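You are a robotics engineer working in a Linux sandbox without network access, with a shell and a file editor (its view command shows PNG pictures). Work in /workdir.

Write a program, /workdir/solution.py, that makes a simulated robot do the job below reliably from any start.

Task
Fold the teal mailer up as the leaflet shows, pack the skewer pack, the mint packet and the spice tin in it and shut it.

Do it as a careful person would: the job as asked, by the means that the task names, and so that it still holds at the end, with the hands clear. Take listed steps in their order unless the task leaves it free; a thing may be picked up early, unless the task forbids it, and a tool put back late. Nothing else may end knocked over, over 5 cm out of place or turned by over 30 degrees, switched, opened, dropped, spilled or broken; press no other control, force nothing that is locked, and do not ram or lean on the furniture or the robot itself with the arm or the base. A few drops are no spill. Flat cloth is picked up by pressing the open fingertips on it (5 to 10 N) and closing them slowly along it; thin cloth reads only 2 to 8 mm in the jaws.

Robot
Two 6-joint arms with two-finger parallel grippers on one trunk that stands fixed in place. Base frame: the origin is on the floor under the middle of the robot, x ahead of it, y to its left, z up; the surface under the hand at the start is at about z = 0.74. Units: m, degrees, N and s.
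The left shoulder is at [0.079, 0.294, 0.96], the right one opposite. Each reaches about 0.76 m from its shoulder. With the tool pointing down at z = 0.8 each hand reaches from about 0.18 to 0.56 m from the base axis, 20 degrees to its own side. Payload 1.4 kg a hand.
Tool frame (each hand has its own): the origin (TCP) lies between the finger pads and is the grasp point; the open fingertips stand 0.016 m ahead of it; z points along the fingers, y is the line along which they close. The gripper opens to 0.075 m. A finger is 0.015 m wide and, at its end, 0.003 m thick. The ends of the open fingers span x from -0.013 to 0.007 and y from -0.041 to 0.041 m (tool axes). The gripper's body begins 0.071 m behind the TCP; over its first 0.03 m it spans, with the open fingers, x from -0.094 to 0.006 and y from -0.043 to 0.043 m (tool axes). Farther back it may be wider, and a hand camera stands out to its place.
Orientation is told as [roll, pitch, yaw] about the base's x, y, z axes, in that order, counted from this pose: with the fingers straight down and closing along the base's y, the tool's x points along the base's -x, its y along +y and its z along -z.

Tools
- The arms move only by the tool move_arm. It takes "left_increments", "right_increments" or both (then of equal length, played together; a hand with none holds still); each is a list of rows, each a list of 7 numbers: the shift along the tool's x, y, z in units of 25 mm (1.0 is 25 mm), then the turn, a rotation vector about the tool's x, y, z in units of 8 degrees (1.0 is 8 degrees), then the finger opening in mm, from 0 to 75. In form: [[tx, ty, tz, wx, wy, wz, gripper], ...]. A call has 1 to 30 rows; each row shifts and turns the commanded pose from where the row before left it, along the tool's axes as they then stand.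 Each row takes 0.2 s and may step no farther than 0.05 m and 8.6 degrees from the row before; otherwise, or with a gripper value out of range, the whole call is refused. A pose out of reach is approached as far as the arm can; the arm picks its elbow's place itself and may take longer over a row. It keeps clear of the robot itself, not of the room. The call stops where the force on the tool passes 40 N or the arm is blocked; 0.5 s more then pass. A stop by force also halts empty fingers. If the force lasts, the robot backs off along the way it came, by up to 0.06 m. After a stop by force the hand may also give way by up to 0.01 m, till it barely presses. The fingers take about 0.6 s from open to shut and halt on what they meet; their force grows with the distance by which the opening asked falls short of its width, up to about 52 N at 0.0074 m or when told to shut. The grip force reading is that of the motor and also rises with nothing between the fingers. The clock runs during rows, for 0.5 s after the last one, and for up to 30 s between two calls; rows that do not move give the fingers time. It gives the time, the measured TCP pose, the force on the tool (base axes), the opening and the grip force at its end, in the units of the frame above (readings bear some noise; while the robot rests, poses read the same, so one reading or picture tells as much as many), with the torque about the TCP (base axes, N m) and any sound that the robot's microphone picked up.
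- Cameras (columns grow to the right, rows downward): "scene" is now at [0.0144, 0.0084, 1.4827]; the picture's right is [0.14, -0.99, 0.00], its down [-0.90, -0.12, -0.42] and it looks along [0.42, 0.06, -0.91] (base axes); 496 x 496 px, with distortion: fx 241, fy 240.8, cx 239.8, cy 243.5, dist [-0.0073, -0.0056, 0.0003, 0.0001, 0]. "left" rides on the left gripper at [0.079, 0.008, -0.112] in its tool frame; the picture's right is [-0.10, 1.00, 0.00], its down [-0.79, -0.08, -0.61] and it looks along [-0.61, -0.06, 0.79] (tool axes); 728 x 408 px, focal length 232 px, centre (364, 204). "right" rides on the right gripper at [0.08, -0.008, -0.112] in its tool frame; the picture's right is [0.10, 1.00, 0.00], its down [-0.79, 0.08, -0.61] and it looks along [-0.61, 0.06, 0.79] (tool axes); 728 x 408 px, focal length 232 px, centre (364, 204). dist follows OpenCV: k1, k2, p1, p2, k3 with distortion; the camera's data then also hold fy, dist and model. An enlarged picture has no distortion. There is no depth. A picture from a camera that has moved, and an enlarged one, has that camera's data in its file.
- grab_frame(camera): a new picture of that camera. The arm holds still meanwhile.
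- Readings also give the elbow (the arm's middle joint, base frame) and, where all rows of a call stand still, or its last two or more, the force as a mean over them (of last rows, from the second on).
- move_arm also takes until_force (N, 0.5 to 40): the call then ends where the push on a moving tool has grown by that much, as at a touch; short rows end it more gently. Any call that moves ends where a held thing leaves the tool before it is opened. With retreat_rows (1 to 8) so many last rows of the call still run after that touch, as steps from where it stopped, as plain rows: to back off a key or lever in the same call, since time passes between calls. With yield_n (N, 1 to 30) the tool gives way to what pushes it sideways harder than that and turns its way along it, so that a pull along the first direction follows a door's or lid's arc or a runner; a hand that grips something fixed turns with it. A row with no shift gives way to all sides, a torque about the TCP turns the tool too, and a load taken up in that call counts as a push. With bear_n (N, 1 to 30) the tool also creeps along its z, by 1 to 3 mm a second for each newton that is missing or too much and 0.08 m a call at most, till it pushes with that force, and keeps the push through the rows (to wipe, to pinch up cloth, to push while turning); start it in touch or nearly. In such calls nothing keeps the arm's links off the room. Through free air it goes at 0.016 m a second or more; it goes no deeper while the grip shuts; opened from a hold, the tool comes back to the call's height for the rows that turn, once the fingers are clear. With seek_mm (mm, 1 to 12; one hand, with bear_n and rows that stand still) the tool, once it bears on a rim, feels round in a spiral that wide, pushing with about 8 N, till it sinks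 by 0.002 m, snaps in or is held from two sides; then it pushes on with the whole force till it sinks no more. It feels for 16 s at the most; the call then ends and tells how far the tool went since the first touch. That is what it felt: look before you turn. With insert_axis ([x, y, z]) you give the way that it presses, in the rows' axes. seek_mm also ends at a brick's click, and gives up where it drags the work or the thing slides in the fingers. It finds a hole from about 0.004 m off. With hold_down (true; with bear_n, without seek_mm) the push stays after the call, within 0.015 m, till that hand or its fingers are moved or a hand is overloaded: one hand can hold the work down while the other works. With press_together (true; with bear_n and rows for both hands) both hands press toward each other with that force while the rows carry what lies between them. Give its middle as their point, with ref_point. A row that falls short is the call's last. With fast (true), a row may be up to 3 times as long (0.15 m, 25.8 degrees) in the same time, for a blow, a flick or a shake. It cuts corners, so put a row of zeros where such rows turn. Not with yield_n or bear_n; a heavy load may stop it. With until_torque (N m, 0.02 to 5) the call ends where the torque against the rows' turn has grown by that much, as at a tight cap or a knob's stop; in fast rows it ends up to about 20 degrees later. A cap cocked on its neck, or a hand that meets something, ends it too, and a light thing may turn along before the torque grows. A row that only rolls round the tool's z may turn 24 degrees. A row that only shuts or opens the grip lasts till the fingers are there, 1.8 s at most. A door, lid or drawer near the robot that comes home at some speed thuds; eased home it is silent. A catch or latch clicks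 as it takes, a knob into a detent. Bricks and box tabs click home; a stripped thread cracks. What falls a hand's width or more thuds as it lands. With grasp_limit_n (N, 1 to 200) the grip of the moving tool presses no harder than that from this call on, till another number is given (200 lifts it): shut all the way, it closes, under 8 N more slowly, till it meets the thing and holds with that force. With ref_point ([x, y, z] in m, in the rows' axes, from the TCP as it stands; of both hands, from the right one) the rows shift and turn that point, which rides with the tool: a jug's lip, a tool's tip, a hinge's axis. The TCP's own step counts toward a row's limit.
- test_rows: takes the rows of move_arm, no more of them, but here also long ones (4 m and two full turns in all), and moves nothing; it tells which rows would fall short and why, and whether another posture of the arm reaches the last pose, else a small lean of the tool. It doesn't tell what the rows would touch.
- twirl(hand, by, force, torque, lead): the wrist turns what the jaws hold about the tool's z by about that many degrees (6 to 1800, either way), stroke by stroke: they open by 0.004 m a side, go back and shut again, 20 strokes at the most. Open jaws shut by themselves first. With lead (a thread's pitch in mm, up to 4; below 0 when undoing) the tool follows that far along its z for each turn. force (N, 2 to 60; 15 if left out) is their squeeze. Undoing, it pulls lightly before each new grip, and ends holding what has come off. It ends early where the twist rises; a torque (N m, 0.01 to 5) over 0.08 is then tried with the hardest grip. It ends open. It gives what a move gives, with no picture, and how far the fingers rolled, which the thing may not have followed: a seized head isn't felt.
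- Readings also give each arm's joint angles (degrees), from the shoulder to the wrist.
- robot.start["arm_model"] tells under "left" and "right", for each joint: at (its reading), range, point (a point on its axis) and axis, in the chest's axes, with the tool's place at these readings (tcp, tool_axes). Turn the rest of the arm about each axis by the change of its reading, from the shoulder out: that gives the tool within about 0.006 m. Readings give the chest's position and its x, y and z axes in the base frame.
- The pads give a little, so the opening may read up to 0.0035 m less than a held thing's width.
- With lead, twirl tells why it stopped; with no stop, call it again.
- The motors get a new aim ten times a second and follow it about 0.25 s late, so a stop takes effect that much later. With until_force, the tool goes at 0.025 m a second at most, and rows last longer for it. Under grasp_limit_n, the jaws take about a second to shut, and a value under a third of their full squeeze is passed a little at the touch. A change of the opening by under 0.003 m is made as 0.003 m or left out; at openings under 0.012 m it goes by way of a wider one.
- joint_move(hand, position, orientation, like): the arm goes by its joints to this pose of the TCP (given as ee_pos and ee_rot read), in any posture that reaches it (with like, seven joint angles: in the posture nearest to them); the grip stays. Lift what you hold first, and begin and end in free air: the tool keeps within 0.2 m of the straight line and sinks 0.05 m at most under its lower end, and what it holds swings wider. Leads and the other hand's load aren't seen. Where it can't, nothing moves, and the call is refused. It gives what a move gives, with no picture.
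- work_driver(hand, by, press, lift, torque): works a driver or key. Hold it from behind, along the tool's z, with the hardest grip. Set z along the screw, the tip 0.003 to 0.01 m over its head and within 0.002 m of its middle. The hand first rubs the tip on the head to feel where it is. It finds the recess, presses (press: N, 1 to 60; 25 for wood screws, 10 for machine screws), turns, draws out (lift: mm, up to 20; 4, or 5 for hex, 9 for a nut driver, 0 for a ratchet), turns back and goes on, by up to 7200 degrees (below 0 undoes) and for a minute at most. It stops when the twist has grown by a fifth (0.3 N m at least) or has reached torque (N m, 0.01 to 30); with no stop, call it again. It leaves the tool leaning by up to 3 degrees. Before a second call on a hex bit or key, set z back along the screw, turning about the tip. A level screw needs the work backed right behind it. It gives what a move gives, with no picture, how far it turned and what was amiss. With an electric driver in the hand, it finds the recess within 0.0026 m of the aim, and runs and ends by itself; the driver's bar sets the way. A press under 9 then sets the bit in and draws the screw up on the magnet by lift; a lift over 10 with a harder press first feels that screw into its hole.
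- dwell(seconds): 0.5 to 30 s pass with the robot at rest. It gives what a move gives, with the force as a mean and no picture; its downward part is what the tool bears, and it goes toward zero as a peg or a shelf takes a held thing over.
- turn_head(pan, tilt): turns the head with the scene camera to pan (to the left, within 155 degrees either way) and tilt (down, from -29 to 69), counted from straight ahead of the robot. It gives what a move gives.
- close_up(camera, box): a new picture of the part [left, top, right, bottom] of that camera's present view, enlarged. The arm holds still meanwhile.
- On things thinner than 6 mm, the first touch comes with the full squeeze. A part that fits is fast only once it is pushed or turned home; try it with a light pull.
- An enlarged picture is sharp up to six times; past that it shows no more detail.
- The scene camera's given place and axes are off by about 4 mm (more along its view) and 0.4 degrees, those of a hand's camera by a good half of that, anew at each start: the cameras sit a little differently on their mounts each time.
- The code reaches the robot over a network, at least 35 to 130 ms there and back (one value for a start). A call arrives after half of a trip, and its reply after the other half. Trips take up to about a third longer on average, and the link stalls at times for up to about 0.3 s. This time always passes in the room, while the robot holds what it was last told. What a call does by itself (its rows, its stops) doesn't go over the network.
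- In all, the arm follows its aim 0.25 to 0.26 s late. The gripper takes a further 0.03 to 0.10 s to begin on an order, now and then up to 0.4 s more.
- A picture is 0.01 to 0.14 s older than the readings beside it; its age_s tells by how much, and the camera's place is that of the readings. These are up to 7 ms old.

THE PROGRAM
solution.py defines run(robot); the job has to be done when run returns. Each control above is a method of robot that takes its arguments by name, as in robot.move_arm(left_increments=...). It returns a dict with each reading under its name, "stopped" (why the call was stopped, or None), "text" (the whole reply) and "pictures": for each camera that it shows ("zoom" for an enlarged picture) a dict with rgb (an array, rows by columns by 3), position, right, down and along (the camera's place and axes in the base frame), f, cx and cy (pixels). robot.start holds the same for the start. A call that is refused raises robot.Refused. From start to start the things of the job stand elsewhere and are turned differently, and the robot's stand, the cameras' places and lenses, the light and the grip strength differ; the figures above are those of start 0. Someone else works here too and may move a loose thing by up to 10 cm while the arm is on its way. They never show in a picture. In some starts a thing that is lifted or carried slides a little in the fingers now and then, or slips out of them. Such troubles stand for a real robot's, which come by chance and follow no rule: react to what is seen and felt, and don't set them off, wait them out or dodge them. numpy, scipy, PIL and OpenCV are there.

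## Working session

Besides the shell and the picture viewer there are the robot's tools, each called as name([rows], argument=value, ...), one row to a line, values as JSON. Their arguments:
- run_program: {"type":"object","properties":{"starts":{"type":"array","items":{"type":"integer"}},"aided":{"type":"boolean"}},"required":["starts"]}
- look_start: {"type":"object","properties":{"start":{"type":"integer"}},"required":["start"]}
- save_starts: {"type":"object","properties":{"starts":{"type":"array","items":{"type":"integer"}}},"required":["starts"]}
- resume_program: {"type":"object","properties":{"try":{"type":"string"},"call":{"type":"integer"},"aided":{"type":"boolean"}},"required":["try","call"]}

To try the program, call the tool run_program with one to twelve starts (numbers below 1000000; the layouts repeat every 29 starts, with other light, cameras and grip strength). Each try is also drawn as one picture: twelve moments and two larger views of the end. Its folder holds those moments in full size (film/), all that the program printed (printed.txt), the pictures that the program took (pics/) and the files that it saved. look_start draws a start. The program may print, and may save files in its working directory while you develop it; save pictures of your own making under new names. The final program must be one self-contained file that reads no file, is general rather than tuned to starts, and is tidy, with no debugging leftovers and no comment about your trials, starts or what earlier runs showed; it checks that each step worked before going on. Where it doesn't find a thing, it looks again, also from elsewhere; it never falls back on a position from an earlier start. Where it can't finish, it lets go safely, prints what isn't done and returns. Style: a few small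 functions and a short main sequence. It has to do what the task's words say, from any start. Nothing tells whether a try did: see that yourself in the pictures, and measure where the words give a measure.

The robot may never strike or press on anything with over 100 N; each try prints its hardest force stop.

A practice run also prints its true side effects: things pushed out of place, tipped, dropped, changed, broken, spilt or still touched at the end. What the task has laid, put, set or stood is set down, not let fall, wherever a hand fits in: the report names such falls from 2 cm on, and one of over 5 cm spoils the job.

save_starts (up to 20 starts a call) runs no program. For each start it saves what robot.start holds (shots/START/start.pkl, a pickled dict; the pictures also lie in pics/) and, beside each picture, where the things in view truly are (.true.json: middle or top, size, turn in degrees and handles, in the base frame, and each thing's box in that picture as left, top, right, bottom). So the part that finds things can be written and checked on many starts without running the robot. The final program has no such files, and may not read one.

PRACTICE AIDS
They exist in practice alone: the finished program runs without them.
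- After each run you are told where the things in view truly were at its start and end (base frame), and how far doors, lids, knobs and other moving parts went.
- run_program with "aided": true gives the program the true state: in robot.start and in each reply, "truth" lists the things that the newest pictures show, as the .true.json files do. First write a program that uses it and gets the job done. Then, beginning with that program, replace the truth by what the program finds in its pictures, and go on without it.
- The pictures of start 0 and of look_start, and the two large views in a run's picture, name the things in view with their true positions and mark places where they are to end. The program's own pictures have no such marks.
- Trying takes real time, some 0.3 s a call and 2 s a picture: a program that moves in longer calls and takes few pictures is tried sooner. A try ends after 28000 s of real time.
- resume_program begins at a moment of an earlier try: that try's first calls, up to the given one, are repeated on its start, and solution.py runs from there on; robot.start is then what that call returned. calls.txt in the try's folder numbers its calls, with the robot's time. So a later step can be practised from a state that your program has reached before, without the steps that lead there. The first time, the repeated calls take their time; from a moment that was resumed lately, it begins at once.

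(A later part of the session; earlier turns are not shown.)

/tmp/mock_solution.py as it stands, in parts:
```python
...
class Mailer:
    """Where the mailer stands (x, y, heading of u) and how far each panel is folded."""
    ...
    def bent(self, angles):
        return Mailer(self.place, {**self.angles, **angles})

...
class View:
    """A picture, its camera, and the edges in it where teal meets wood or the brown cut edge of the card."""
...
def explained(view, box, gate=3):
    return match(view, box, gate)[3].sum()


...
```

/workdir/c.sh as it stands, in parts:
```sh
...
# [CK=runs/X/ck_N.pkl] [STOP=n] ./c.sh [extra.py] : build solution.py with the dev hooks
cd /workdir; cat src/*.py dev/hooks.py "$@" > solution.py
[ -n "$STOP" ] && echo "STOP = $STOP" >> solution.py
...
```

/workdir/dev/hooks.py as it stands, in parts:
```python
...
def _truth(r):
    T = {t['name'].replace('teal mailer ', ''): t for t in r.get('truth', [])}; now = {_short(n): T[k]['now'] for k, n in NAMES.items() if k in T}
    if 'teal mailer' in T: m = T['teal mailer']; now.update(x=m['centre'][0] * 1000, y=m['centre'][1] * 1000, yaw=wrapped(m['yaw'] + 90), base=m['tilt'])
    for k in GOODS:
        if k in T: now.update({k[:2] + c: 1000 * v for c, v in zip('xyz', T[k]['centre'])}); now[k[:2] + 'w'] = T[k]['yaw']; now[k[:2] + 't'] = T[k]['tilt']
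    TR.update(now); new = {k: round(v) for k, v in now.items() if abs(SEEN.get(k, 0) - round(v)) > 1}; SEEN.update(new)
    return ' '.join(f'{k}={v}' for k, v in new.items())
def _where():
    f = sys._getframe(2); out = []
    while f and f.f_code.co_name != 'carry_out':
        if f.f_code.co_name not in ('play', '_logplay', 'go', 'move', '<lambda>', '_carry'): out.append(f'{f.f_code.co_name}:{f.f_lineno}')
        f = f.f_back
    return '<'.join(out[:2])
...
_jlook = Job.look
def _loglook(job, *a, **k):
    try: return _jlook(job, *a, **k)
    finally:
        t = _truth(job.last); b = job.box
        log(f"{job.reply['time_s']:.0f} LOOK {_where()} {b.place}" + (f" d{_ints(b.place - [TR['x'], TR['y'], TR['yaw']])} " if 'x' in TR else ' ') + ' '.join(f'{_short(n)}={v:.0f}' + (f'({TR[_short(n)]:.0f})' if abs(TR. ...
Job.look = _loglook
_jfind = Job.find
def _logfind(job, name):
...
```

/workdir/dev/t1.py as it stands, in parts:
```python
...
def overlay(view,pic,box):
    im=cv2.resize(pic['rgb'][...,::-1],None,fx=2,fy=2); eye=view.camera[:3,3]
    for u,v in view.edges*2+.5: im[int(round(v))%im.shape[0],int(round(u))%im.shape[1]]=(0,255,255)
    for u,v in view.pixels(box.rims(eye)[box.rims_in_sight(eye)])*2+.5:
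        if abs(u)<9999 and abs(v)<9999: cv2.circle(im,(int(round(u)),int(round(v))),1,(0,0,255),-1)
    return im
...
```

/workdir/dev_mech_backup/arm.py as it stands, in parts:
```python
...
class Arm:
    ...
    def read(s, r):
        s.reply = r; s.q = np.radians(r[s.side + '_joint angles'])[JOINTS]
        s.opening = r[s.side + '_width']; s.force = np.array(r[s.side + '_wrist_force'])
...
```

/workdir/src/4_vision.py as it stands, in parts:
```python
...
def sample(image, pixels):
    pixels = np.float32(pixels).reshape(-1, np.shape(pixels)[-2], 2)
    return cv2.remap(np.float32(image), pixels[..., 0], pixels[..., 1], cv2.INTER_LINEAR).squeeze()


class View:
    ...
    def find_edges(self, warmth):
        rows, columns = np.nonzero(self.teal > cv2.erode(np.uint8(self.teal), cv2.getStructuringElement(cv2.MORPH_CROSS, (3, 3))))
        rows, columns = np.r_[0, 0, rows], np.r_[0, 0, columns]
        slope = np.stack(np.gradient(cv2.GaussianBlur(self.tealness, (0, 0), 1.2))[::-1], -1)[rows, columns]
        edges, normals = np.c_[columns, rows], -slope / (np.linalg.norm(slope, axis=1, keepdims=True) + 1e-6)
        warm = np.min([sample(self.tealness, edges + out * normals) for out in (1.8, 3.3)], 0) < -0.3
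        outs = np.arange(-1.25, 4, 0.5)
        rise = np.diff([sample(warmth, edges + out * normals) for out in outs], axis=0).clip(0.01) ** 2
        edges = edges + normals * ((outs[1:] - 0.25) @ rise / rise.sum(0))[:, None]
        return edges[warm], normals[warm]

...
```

View /tmp/m.png

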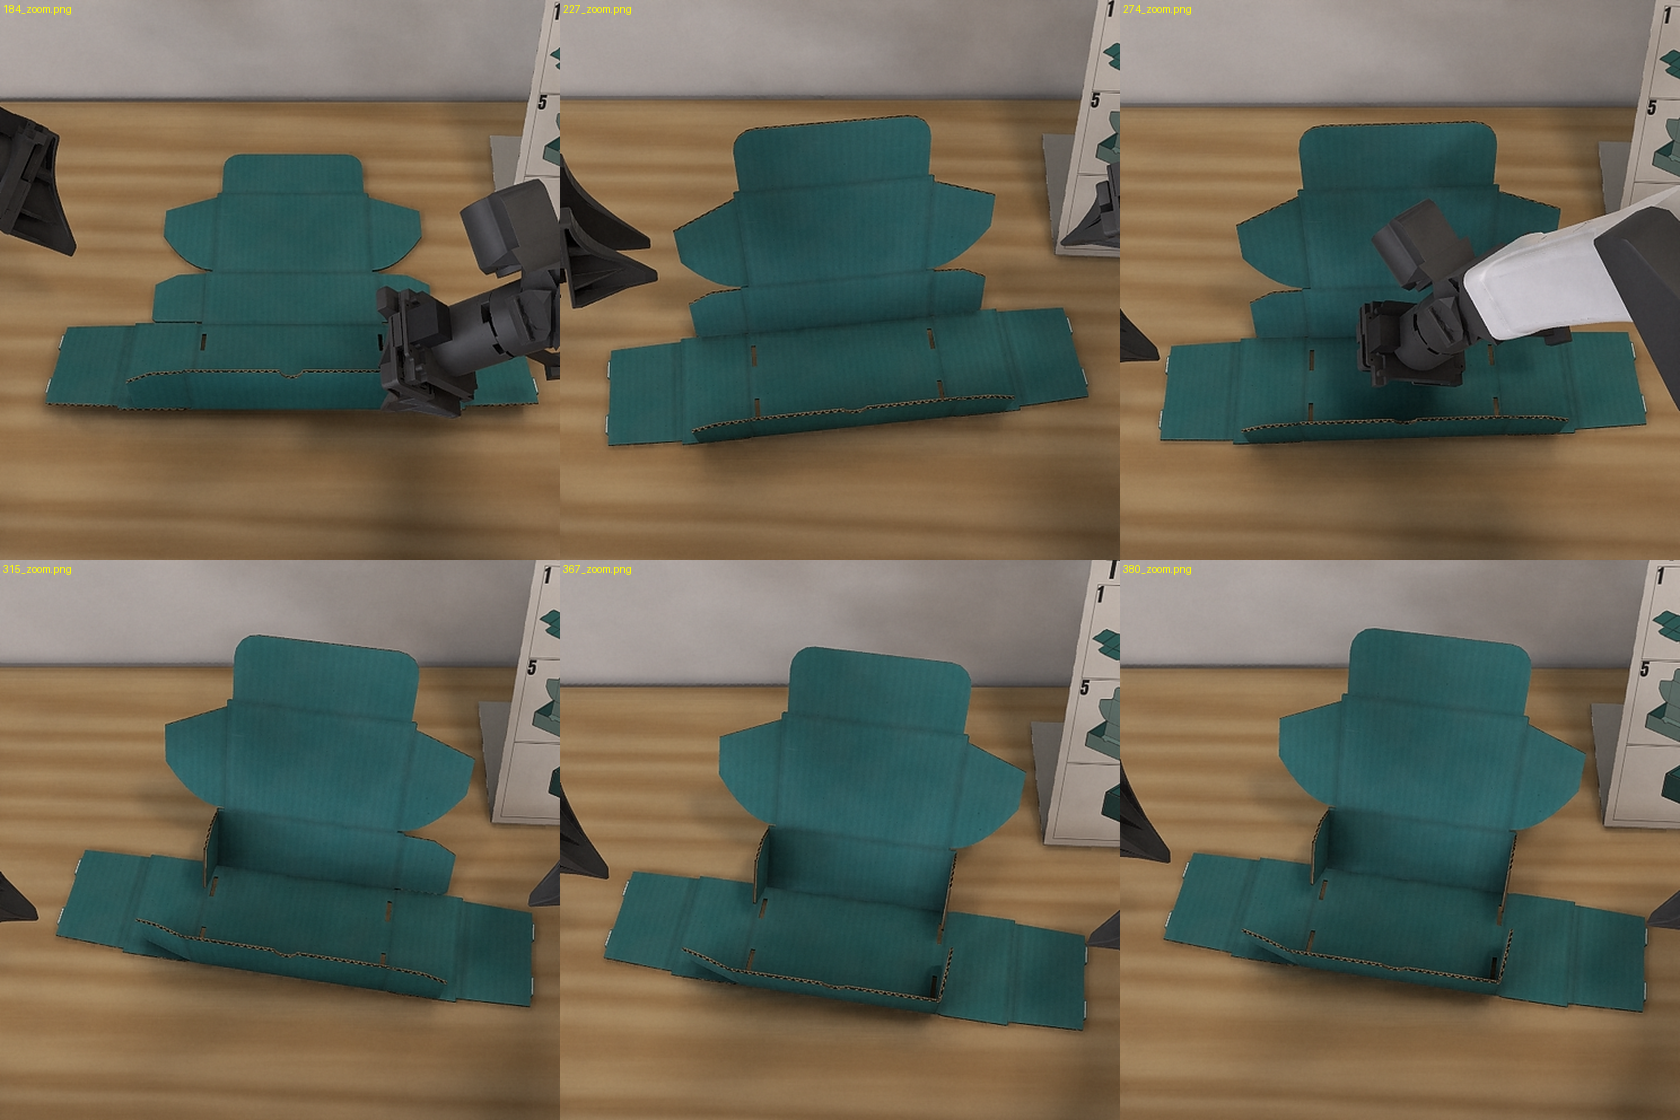

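```bash
cd /workdir && python3 - <<'E'
s=open('dev/hooks.py').read()
s=s.replace("""def _loglook(job, *a, **k):
    try""","""def _loglook(job, *a, **k):
    prior = (job.box.place, job.box.angles)
    try""").replace("""        t = _truth(job.last); b = job.box
""","""        t = _truth(job.last); b = job.box
        if 'truth' in job.last and any(prior[1].values()):
            p = job.last['pictures']['zoom']; pickle.dump(dict(pic={**p, 'rgb': cv2.imencode('.png', p['rgb'])[1]}, eye=job.eye, prior=prior, loose=dict(*a, **k), true=dict(TR), got=(b.place, b.angles), where=_where()), open(f"look_{job.reply['time_s']:04.0f}.pkl", 'wb'))
""")
open('dev/hooks.py','w').write(s)
E
cat > dev/t11.py <<'E'
import pickle,glob,sys,json
exec(open('/workdir/dev/t1.py').read().split('def true_place')[0])
from PIL import Image
def load(d,n):
    j=json.load(open(f'{d}/pics/{n}_zoom.json')); j['rgb']=np.array(Image.open(f'{d}/pics/{n}_zoom.png').convert('RGB')); v=View(j); v.camera=v.camera@pickle.load(open(d+'/ck_2.pkl','rb'))['job']['eye']; return v,j
if __name__=='__main__':
  ims=[]
  for n,place,ang,name in ((227,[430.4,-1,6.4],{'front':78,'back':79,('wing',1):11},'front'),(315,[452.1,-16.1,-9.6],{'front':82,'back':66,('wing',1):11,('front ear',1):18,('back ear',1):90},('front ear',1))):
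    v,j=load('runs/069_start0',n); box=Mailer(place).bent(ang); ims.append(overlay(v,j,box)[400:900])
    print([(a,round(explained(v,box.bent({name:a})))) for a in range(0,120,4)])
  cv2.imwrite('/tmp/m.png',cv2.resize(np.vstack(ims),None,fx=1.5,fy=1.5))
E
python3 dev/t11.py
```

```text
[(0, 811), (4, 811), (8, 811), (12, 811), (16, 811), (20, 811), (24, 811), (28, 811), (32, 811), (36, 811), (40, 811), (44, 811), (48, 811), (52, 811), (56, 811), (60, 827), (64, 988), (68, 1019), (72, 1020), (76, 1023), (80, 1025), (84, 1023), (88, 1023), (92, 1024), (96, 1027), (100, 1033), (104, 1037), (108, 1042), (112, 1045), (116, 1047)]
[(0, 1047), (4, 1048), (8, 1048), (12, 1048), (16, 1048), (20, 1048), (24, 1047), (28, 1047), (32, 1047), (36, 1047), (40, 1047), (44, 1047), (48, 1047), (52, 1047), (56, 1047), (60, 1047), (64, 1047), (68, 1047), (72, 1047), (76, 1047), (80, 1047), (84, 1047), (88, 1047), (92, 1047), (96, 1047), (100, 1047), (104, 1050), (108, 1047), (112, 1047), (116, 1047)]
```

View /tmp/m.png

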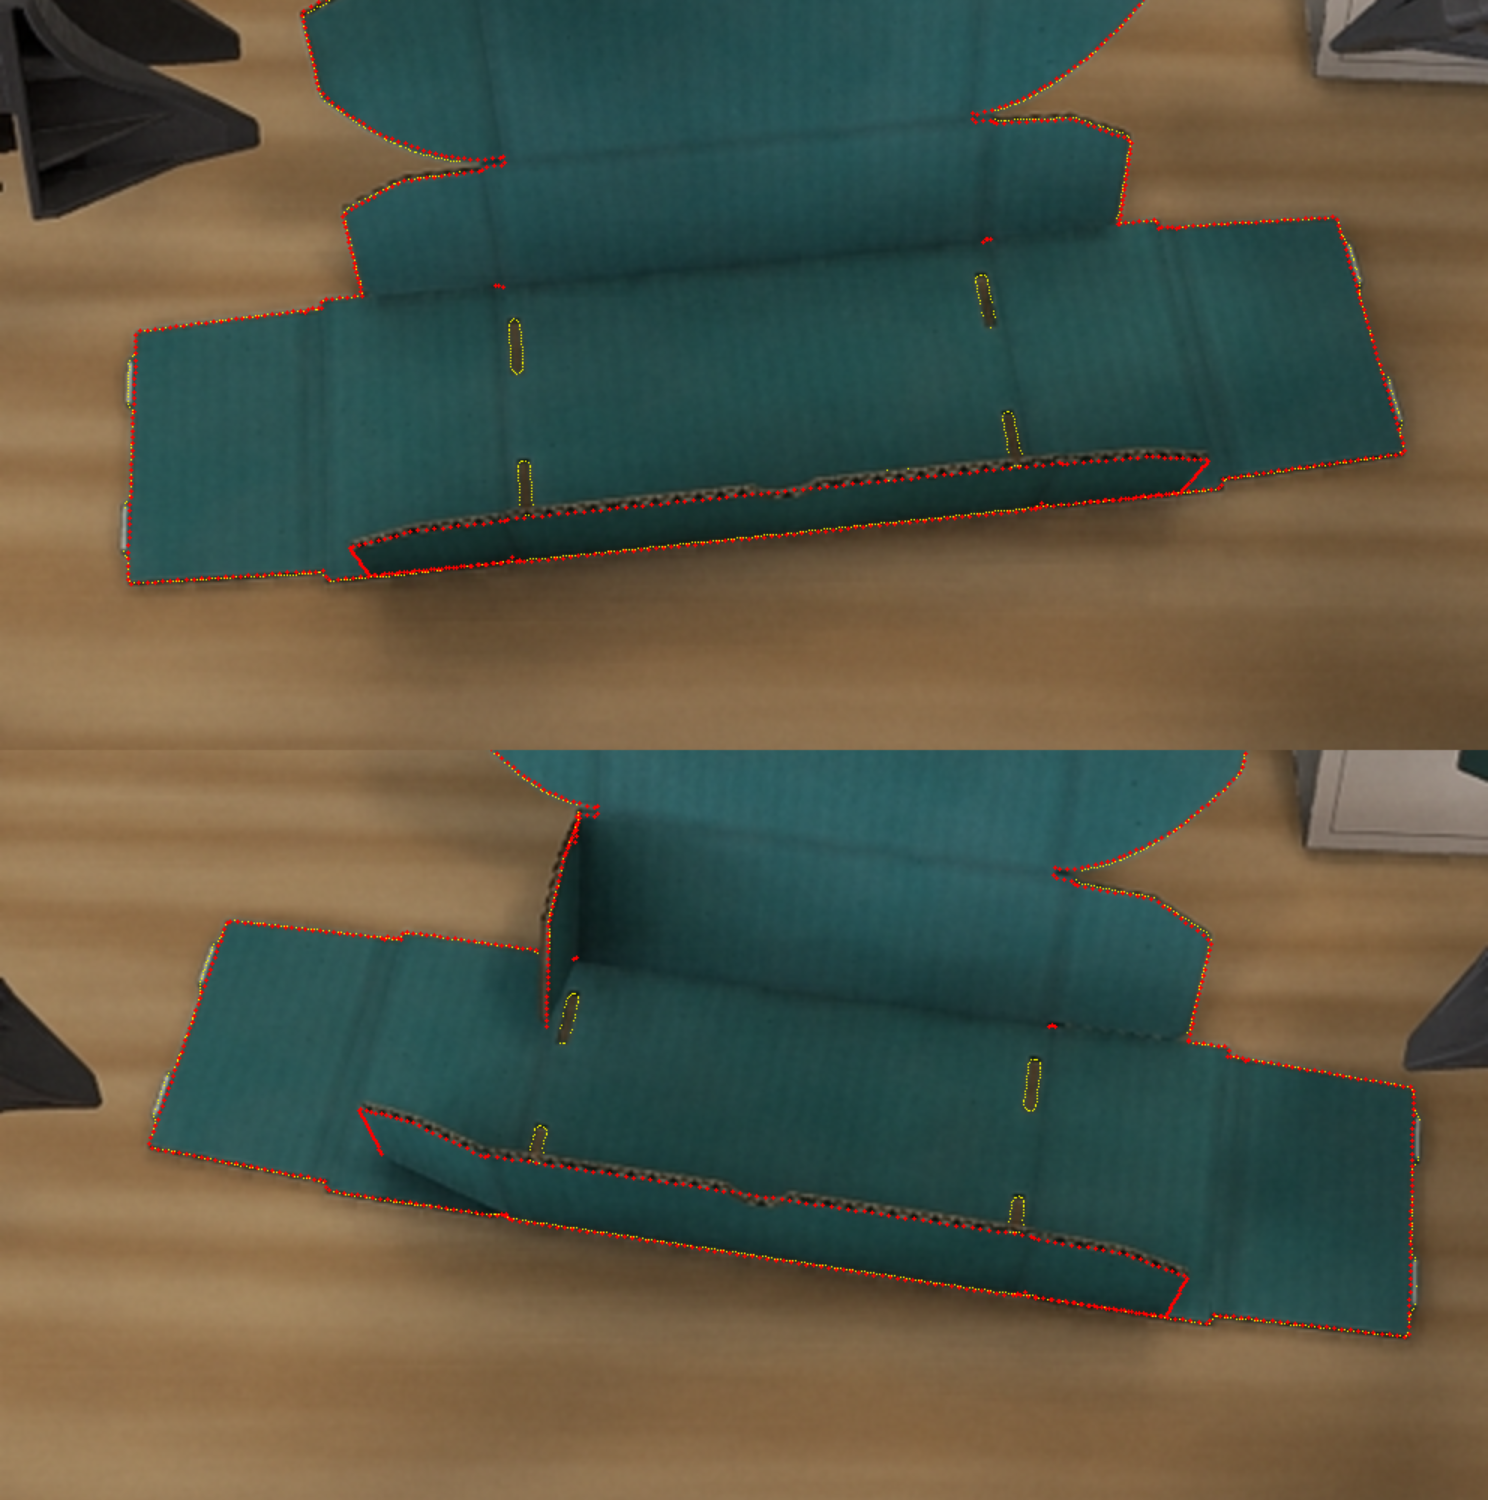

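```bash
cd /workdir && python3 - <<'E'
s=open('src/4_vision.py').read()
s=s.replace("""        rows, columns = np.nonzero(self.teal > cv2.erode(np.uint8(self.teal), cv2.getStructuringElement(cv2.MORPH_CROSS, (3, 3))))
""","""        around = cv2.morphologyEx(self.tealness, cv2.MORPH_CLOSE, np.ones((7, 7)))
        cut = (around > 0.3) & (self.tealness < 0.62 * around)
        face = np.uint8(self.teal & ~cut)
        rows, columns = np.nonzero(face > cv2.erode(face, cv2.getStructuringElement(cv2.MORPH_CROSS, (3, 3))))
""")
s=s.replace("""for out in (1.8, 3.3)], 0) < -0.3
""","""for out in (1.8, 3.3)], 0) < -0.3
        warm |= (sample(cut, edges + 1.5 * normals) > 0.5) & (sample(face, edges + 6 * normals) > 0.5)
""")
open('src/4_vision.py','w').write(s)
E
python3 dev/t11.py
```

```text
[(0, 822), (4, 822), (8, 822), (12, 822), (16, 822), (20, 822), (24, 822), (28, 822), (32, 822), (36, 822), (40, 822), (44, 822), (48, 822), (52, 822), (56, 822), (60, 837), (64, 998), (68, 1029), (72, 1034), (76, 1111), (80, 1097), (84, 1034), (88, 1034), (92, 1035), (96, 1038), (100, 1044), (104, 1048), (108, 1052), (112, 1056), (116, 1058)]
[(0, 1277), (4, 1278), (8, 1280), (12, 1285), (16, 1302), (20, 1301), (24, 1290), (28, 1286), (32, 1283), (36, 1282), (40, 1281), (44, 1277), (48, 1276), (52, 1276), (56, 1275), (60, 1276), (64, 1276), (68, 1276), (72, 1276), (76, 1276), (80, 1276), (84, 1276), (88, 1276), (92, 1276), (96, 1276), (100, 1276), (104, 1281), (108, 1276), (112, 1276), (116, 1276)]
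```

View /tmp/m.png

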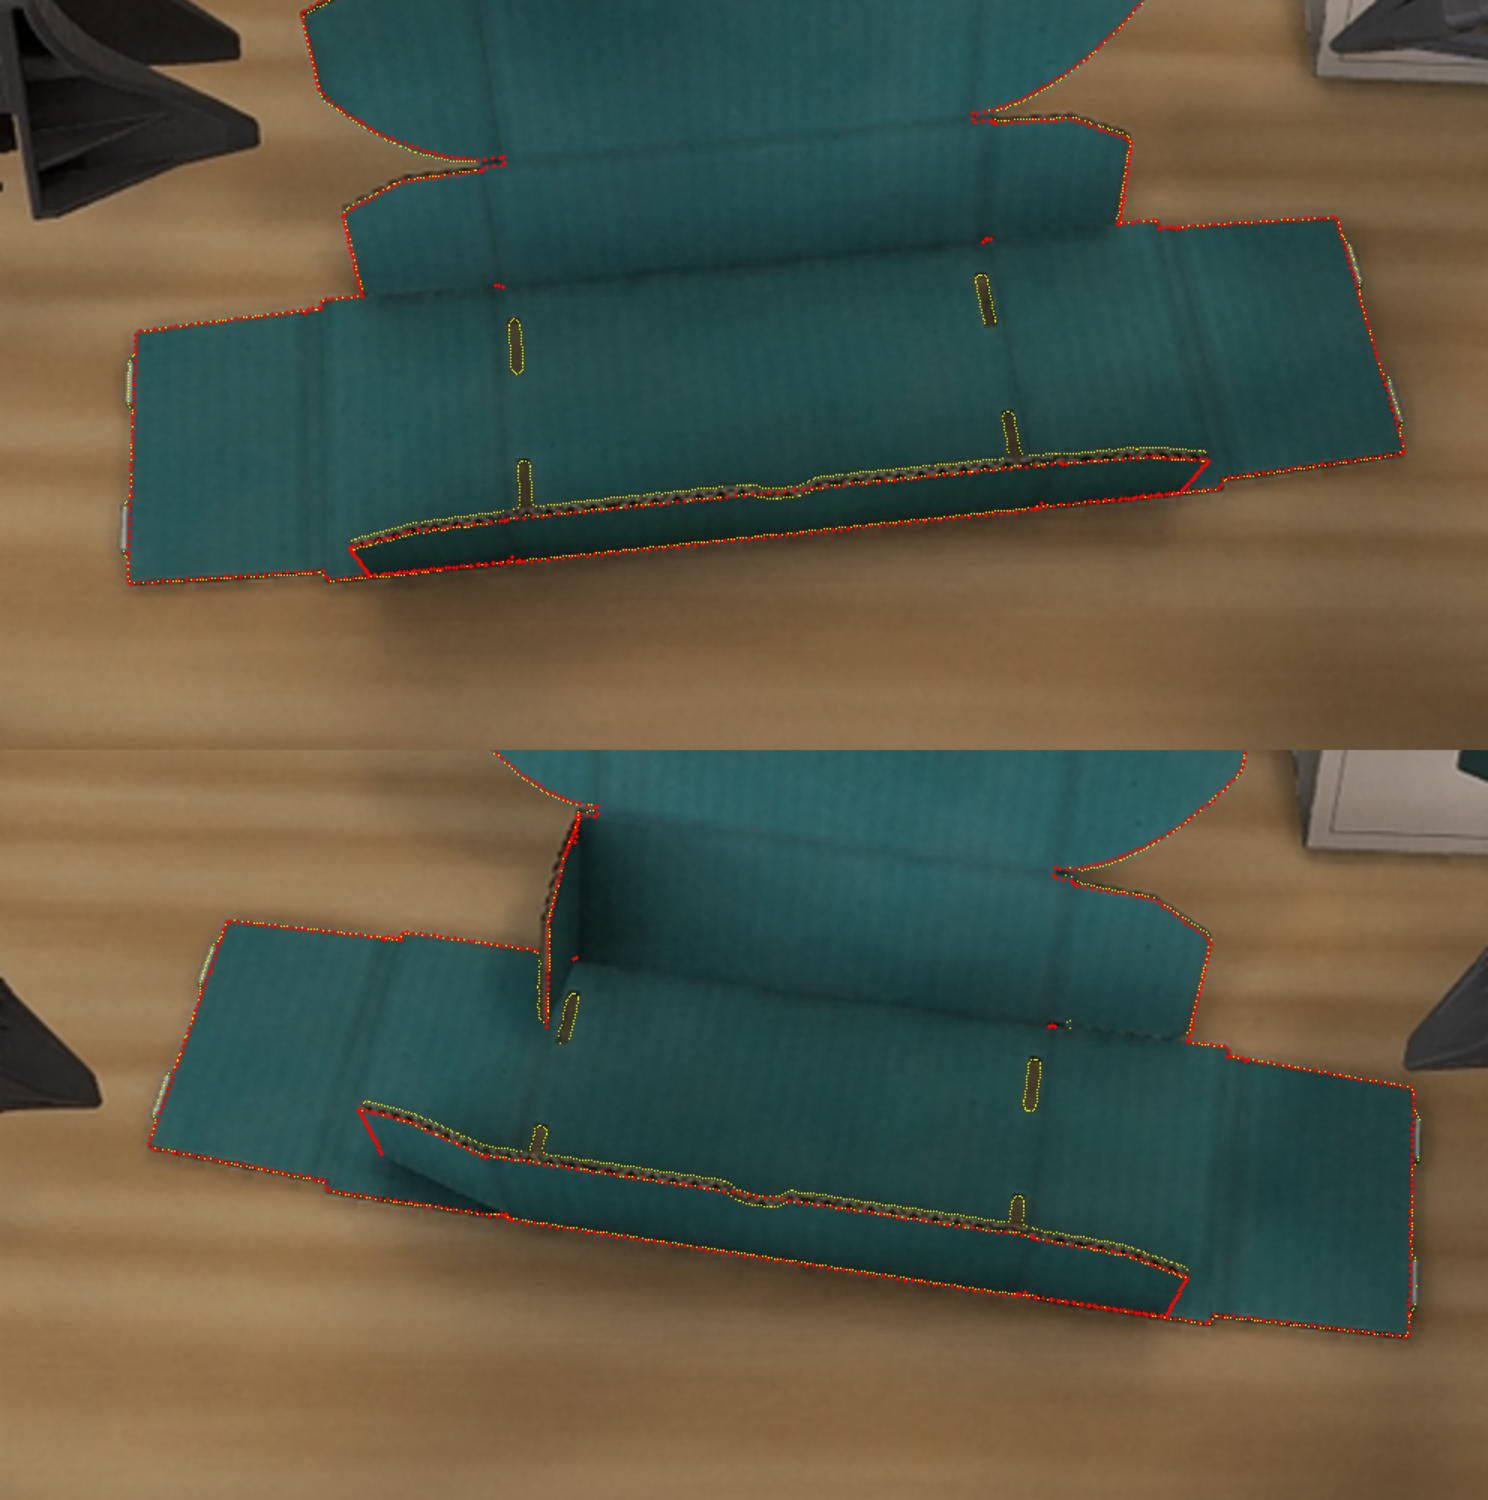

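```bash
cd /workdir && ls -la . src dev && wc -l src/*.py
```

```text
.:
total 152
drwxr-xr-x 10 agent agent  4096 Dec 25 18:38 .
drwxr-xr-x 22 root  root   4096 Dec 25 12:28 ..
drwxr-xr-x  2 agent agent  4096 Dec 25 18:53 __pycache__
-rwxr-xr-x  1 agent agent   597 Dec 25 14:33 b.sh
-rwxr-xr-x  1 agent agent   643 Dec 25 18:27 c.sh
drwxr-xr-x  2 agent agent  4096 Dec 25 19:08 dev
drwxr-xr-x  2 agent agent  4096 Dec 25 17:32 dev_mech_backup
-rwxr-xr-x  1 agent agent   222 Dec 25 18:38 l.sh
-rwxr-xr-x  1 agent agent   200 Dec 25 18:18 m.sh
-rwxr-xr-x  1 agent agent   277 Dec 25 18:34 mk.sh
-rw-r--r--  1 agent agent   601 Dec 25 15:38 mont.py
drwxr-xr-x  2 agent agent  4096 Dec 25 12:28 pics
drwxr-xr-x 85 agent agent  4096 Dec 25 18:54 runs
drwxr-xr-x 31 agent agent  4096 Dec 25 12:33 shots
-rw-r--r--  1 agent agent 70164 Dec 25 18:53 solution.py
drwxr-xr-x  2 agent agent  4096 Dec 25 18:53 src
drwxr-xr-x  3 agent agent  4096 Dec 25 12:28 start0
-rwxr-xr-x  1 agent agent   151 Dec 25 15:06 v.sh

dev:
total 796
drwxr-xr-x  2 agent agent   4096 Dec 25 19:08 .
drwxr-xr-x 10 agent agent   4096 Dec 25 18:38 ..
-rw-r--r--  1 agent agent    972 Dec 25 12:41 an1.py
-rw-r--r--  1 agent agent    593 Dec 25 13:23 an10.py
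-rw-r--r--  1 agent agent    462 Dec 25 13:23 an11.py
-rw-r--r--  1 agent agent    249 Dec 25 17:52 an12.py
-rw-r--r--  1 agent agent    660 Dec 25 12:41 an2.py
-rw-r--r--  1 agent agent    665 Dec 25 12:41 an3.py
-rw-r--r--  1 agent agent   2369 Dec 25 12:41 an4.py
-rw-r--r--  1 agent agent   1502 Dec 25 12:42 an5.py
-rw-r--r--  1 agent agent   1123 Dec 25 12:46 an6.py
-rw-r--r--  1 agent agent    702 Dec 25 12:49 an7.py
-rw-r--r--  1 agent agent    487 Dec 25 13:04 an8.py
-rw-r--r--  1 agent agent   1103 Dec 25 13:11 an9.py
-rw-r--r--  1 agent agent   6622 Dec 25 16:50 arm.py
-rw-r--r--  1 agent agent   2958 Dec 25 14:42 box.py
-rw-r--r--  1 agent agent   1549 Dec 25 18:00 c1.py
-rw-r--r--  1 agent agent   1363 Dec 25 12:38 e1.py
-rw-r--r--  1 agent agent   2176 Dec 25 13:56 e10.py
-rw-r--r--  1 agent agent   2358 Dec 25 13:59 e11.py
-rw-r--r--  1 agent agent   1294 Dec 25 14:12 e12.py
-rw-r--r--  1 agent agent   1065 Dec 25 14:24 e13.py
-rw-r--r--  1 agent agent    805 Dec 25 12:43 e2.py
-rw-r--r--  1 agent agent   1380 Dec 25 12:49 e3.py
-rw-r--r--  1 agent agent   1905 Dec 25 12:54 e4.py
-rw-r--r--  1 agent agent   1725 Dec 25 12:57 e5.py
-rw-r--r--  1 agent agent   1268 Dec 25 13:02 e6.py
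-rw-r--r--  1 agent agent    833 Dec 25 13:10 e7.py
-rw-r--r--  1 agent agent   1369 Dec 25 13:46 e8.py
-rw-r--r--  1 agent agent   1166 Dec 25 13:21 e9.py
-rw-r--r--  1 agent agent  19577 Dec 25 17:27 fold.py
-rw-r--r--  1 agent agent   2611 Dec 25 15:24 geo.py
-rw-r--r--  1 agent agent   2666 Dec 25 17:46 geo2.py
-rw-r--r--  1 agent agent   5223 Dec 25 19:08 hooks.py
-rw-r--r--  1 agent agent   3258 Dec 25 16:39 kin.py
-rw-r--r--  1 agent agent   4034 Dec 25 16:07 lab.py
-rw-r--r--  1 agent agent   1920 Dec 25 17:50 leaf.py
-rw-r--r--  1 agent agent   2366 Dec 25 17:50 leaflets.pkl
-rw-r--r--  1 agent agent    104 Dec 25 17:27 m1.py
-rw-r--r--  1 agent agent   5851 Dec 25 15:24 mock.py
-rw-r--r--  1 agent agent   6240 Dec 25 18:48 mock2.py
-rw-r--r--  1 agent agent   3246 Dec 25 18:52 mockhooks.py
-rw-r--r--  1 agent agent   1510 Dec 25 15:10 p1.py
-rw-r--r--  1 agent agent 513119 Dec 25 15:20 p2.py
-rw-r--r--  1 agent agent    507 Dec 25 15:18 p3.py
-rw-r--r--  1 agent agent   1022 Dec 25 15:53 p4.py
-rw-r--r--  1 agent agent   1101 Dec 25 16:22 p5.py
-rw-r--r--  1 agent agent    742 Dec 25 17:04 p6.py
-rw-r--r--  1 agent agent    795 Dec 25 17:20 p7.py
-rw-r--r--  1 agent agent   1331 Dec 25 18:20 p8.py
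-rw-r--r--  1 agent agent   4367 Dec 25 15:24 plan.py
-rw-r--r--  1 agent agent   2011 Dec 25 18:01 t1.py
-rw-r--r--  1 agent agent    760 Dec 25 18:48 t10.py
-rw-r--r--  1 agent agent    847 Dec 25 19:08 t11.py
-rw-r--r--  1 agent agent   1044 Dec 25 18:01 t2.py
-rw-r--r--  1 agent agent   3419 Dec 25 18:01 t3.py
-rw-r--r--  1 agent agent   1669 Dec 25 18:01 t4.py
-rw-r--r--  1 agent agent   1564 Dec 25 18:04 t5.py
-rw-r--r--  1 agent agent   1403 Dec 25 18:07 t6.py
-rw-r--r--  1 agent agent    503 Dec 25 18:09 t7.py
-rw-r--r--  1 agent agent   1344 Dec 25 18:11 t8.py
-rw-r--r--  1 agent agent   1532 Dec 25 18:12 t9.py
-rw-r--r--  1 agent agent   1200 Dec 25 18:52 tm.py
-rw-r--r--  1 agent agent   1433 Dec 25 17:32 top.py
-rw-r--r--  1 agent agent   1523 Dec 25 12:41 vis.py

src:
total 84
drwxr-xr-x  2 agent agent  4096 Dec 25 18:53 .
drwxr-xr-x 10 agent agent  4096 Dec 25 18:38 ..
-rw-r--r--  1 agent agent  3641 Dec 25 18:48 1_geometry.py
-rw-r--r--  1 agent agent 11264 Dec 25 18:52 2_arms.py
-rw-r--r--  1 agent agent  6873 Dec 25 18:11 3_mailer.py
-rw-r--r--  1 agent agent 11198 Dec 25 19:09 4_vision.py
-rw-r--r--  1 agent agent  5441 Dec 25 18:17 5_job.py
-rw-r--r--  1 agent agent  7648 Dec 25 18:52 6_prepare.py
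-rw-r--r--  1 agent agent 11401 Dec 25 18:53 7_fold.py
-rw-r--r--  1 agent agent  6409 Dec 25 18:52 8_pack.py
-rw-r--r--  1 agent agent  1713 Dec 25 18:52 9_run.py
  130 src/1_geometry.py
  237 src/2_arms.py
  145 src/3_mailer.py
  211 src/4_vision.py
  117 src/5_job.py
  164 src/6_prepare.py
  247 src/7_fold.py
  149 src/8_pack.py
   52 src/9_run.py
 1452 total
```

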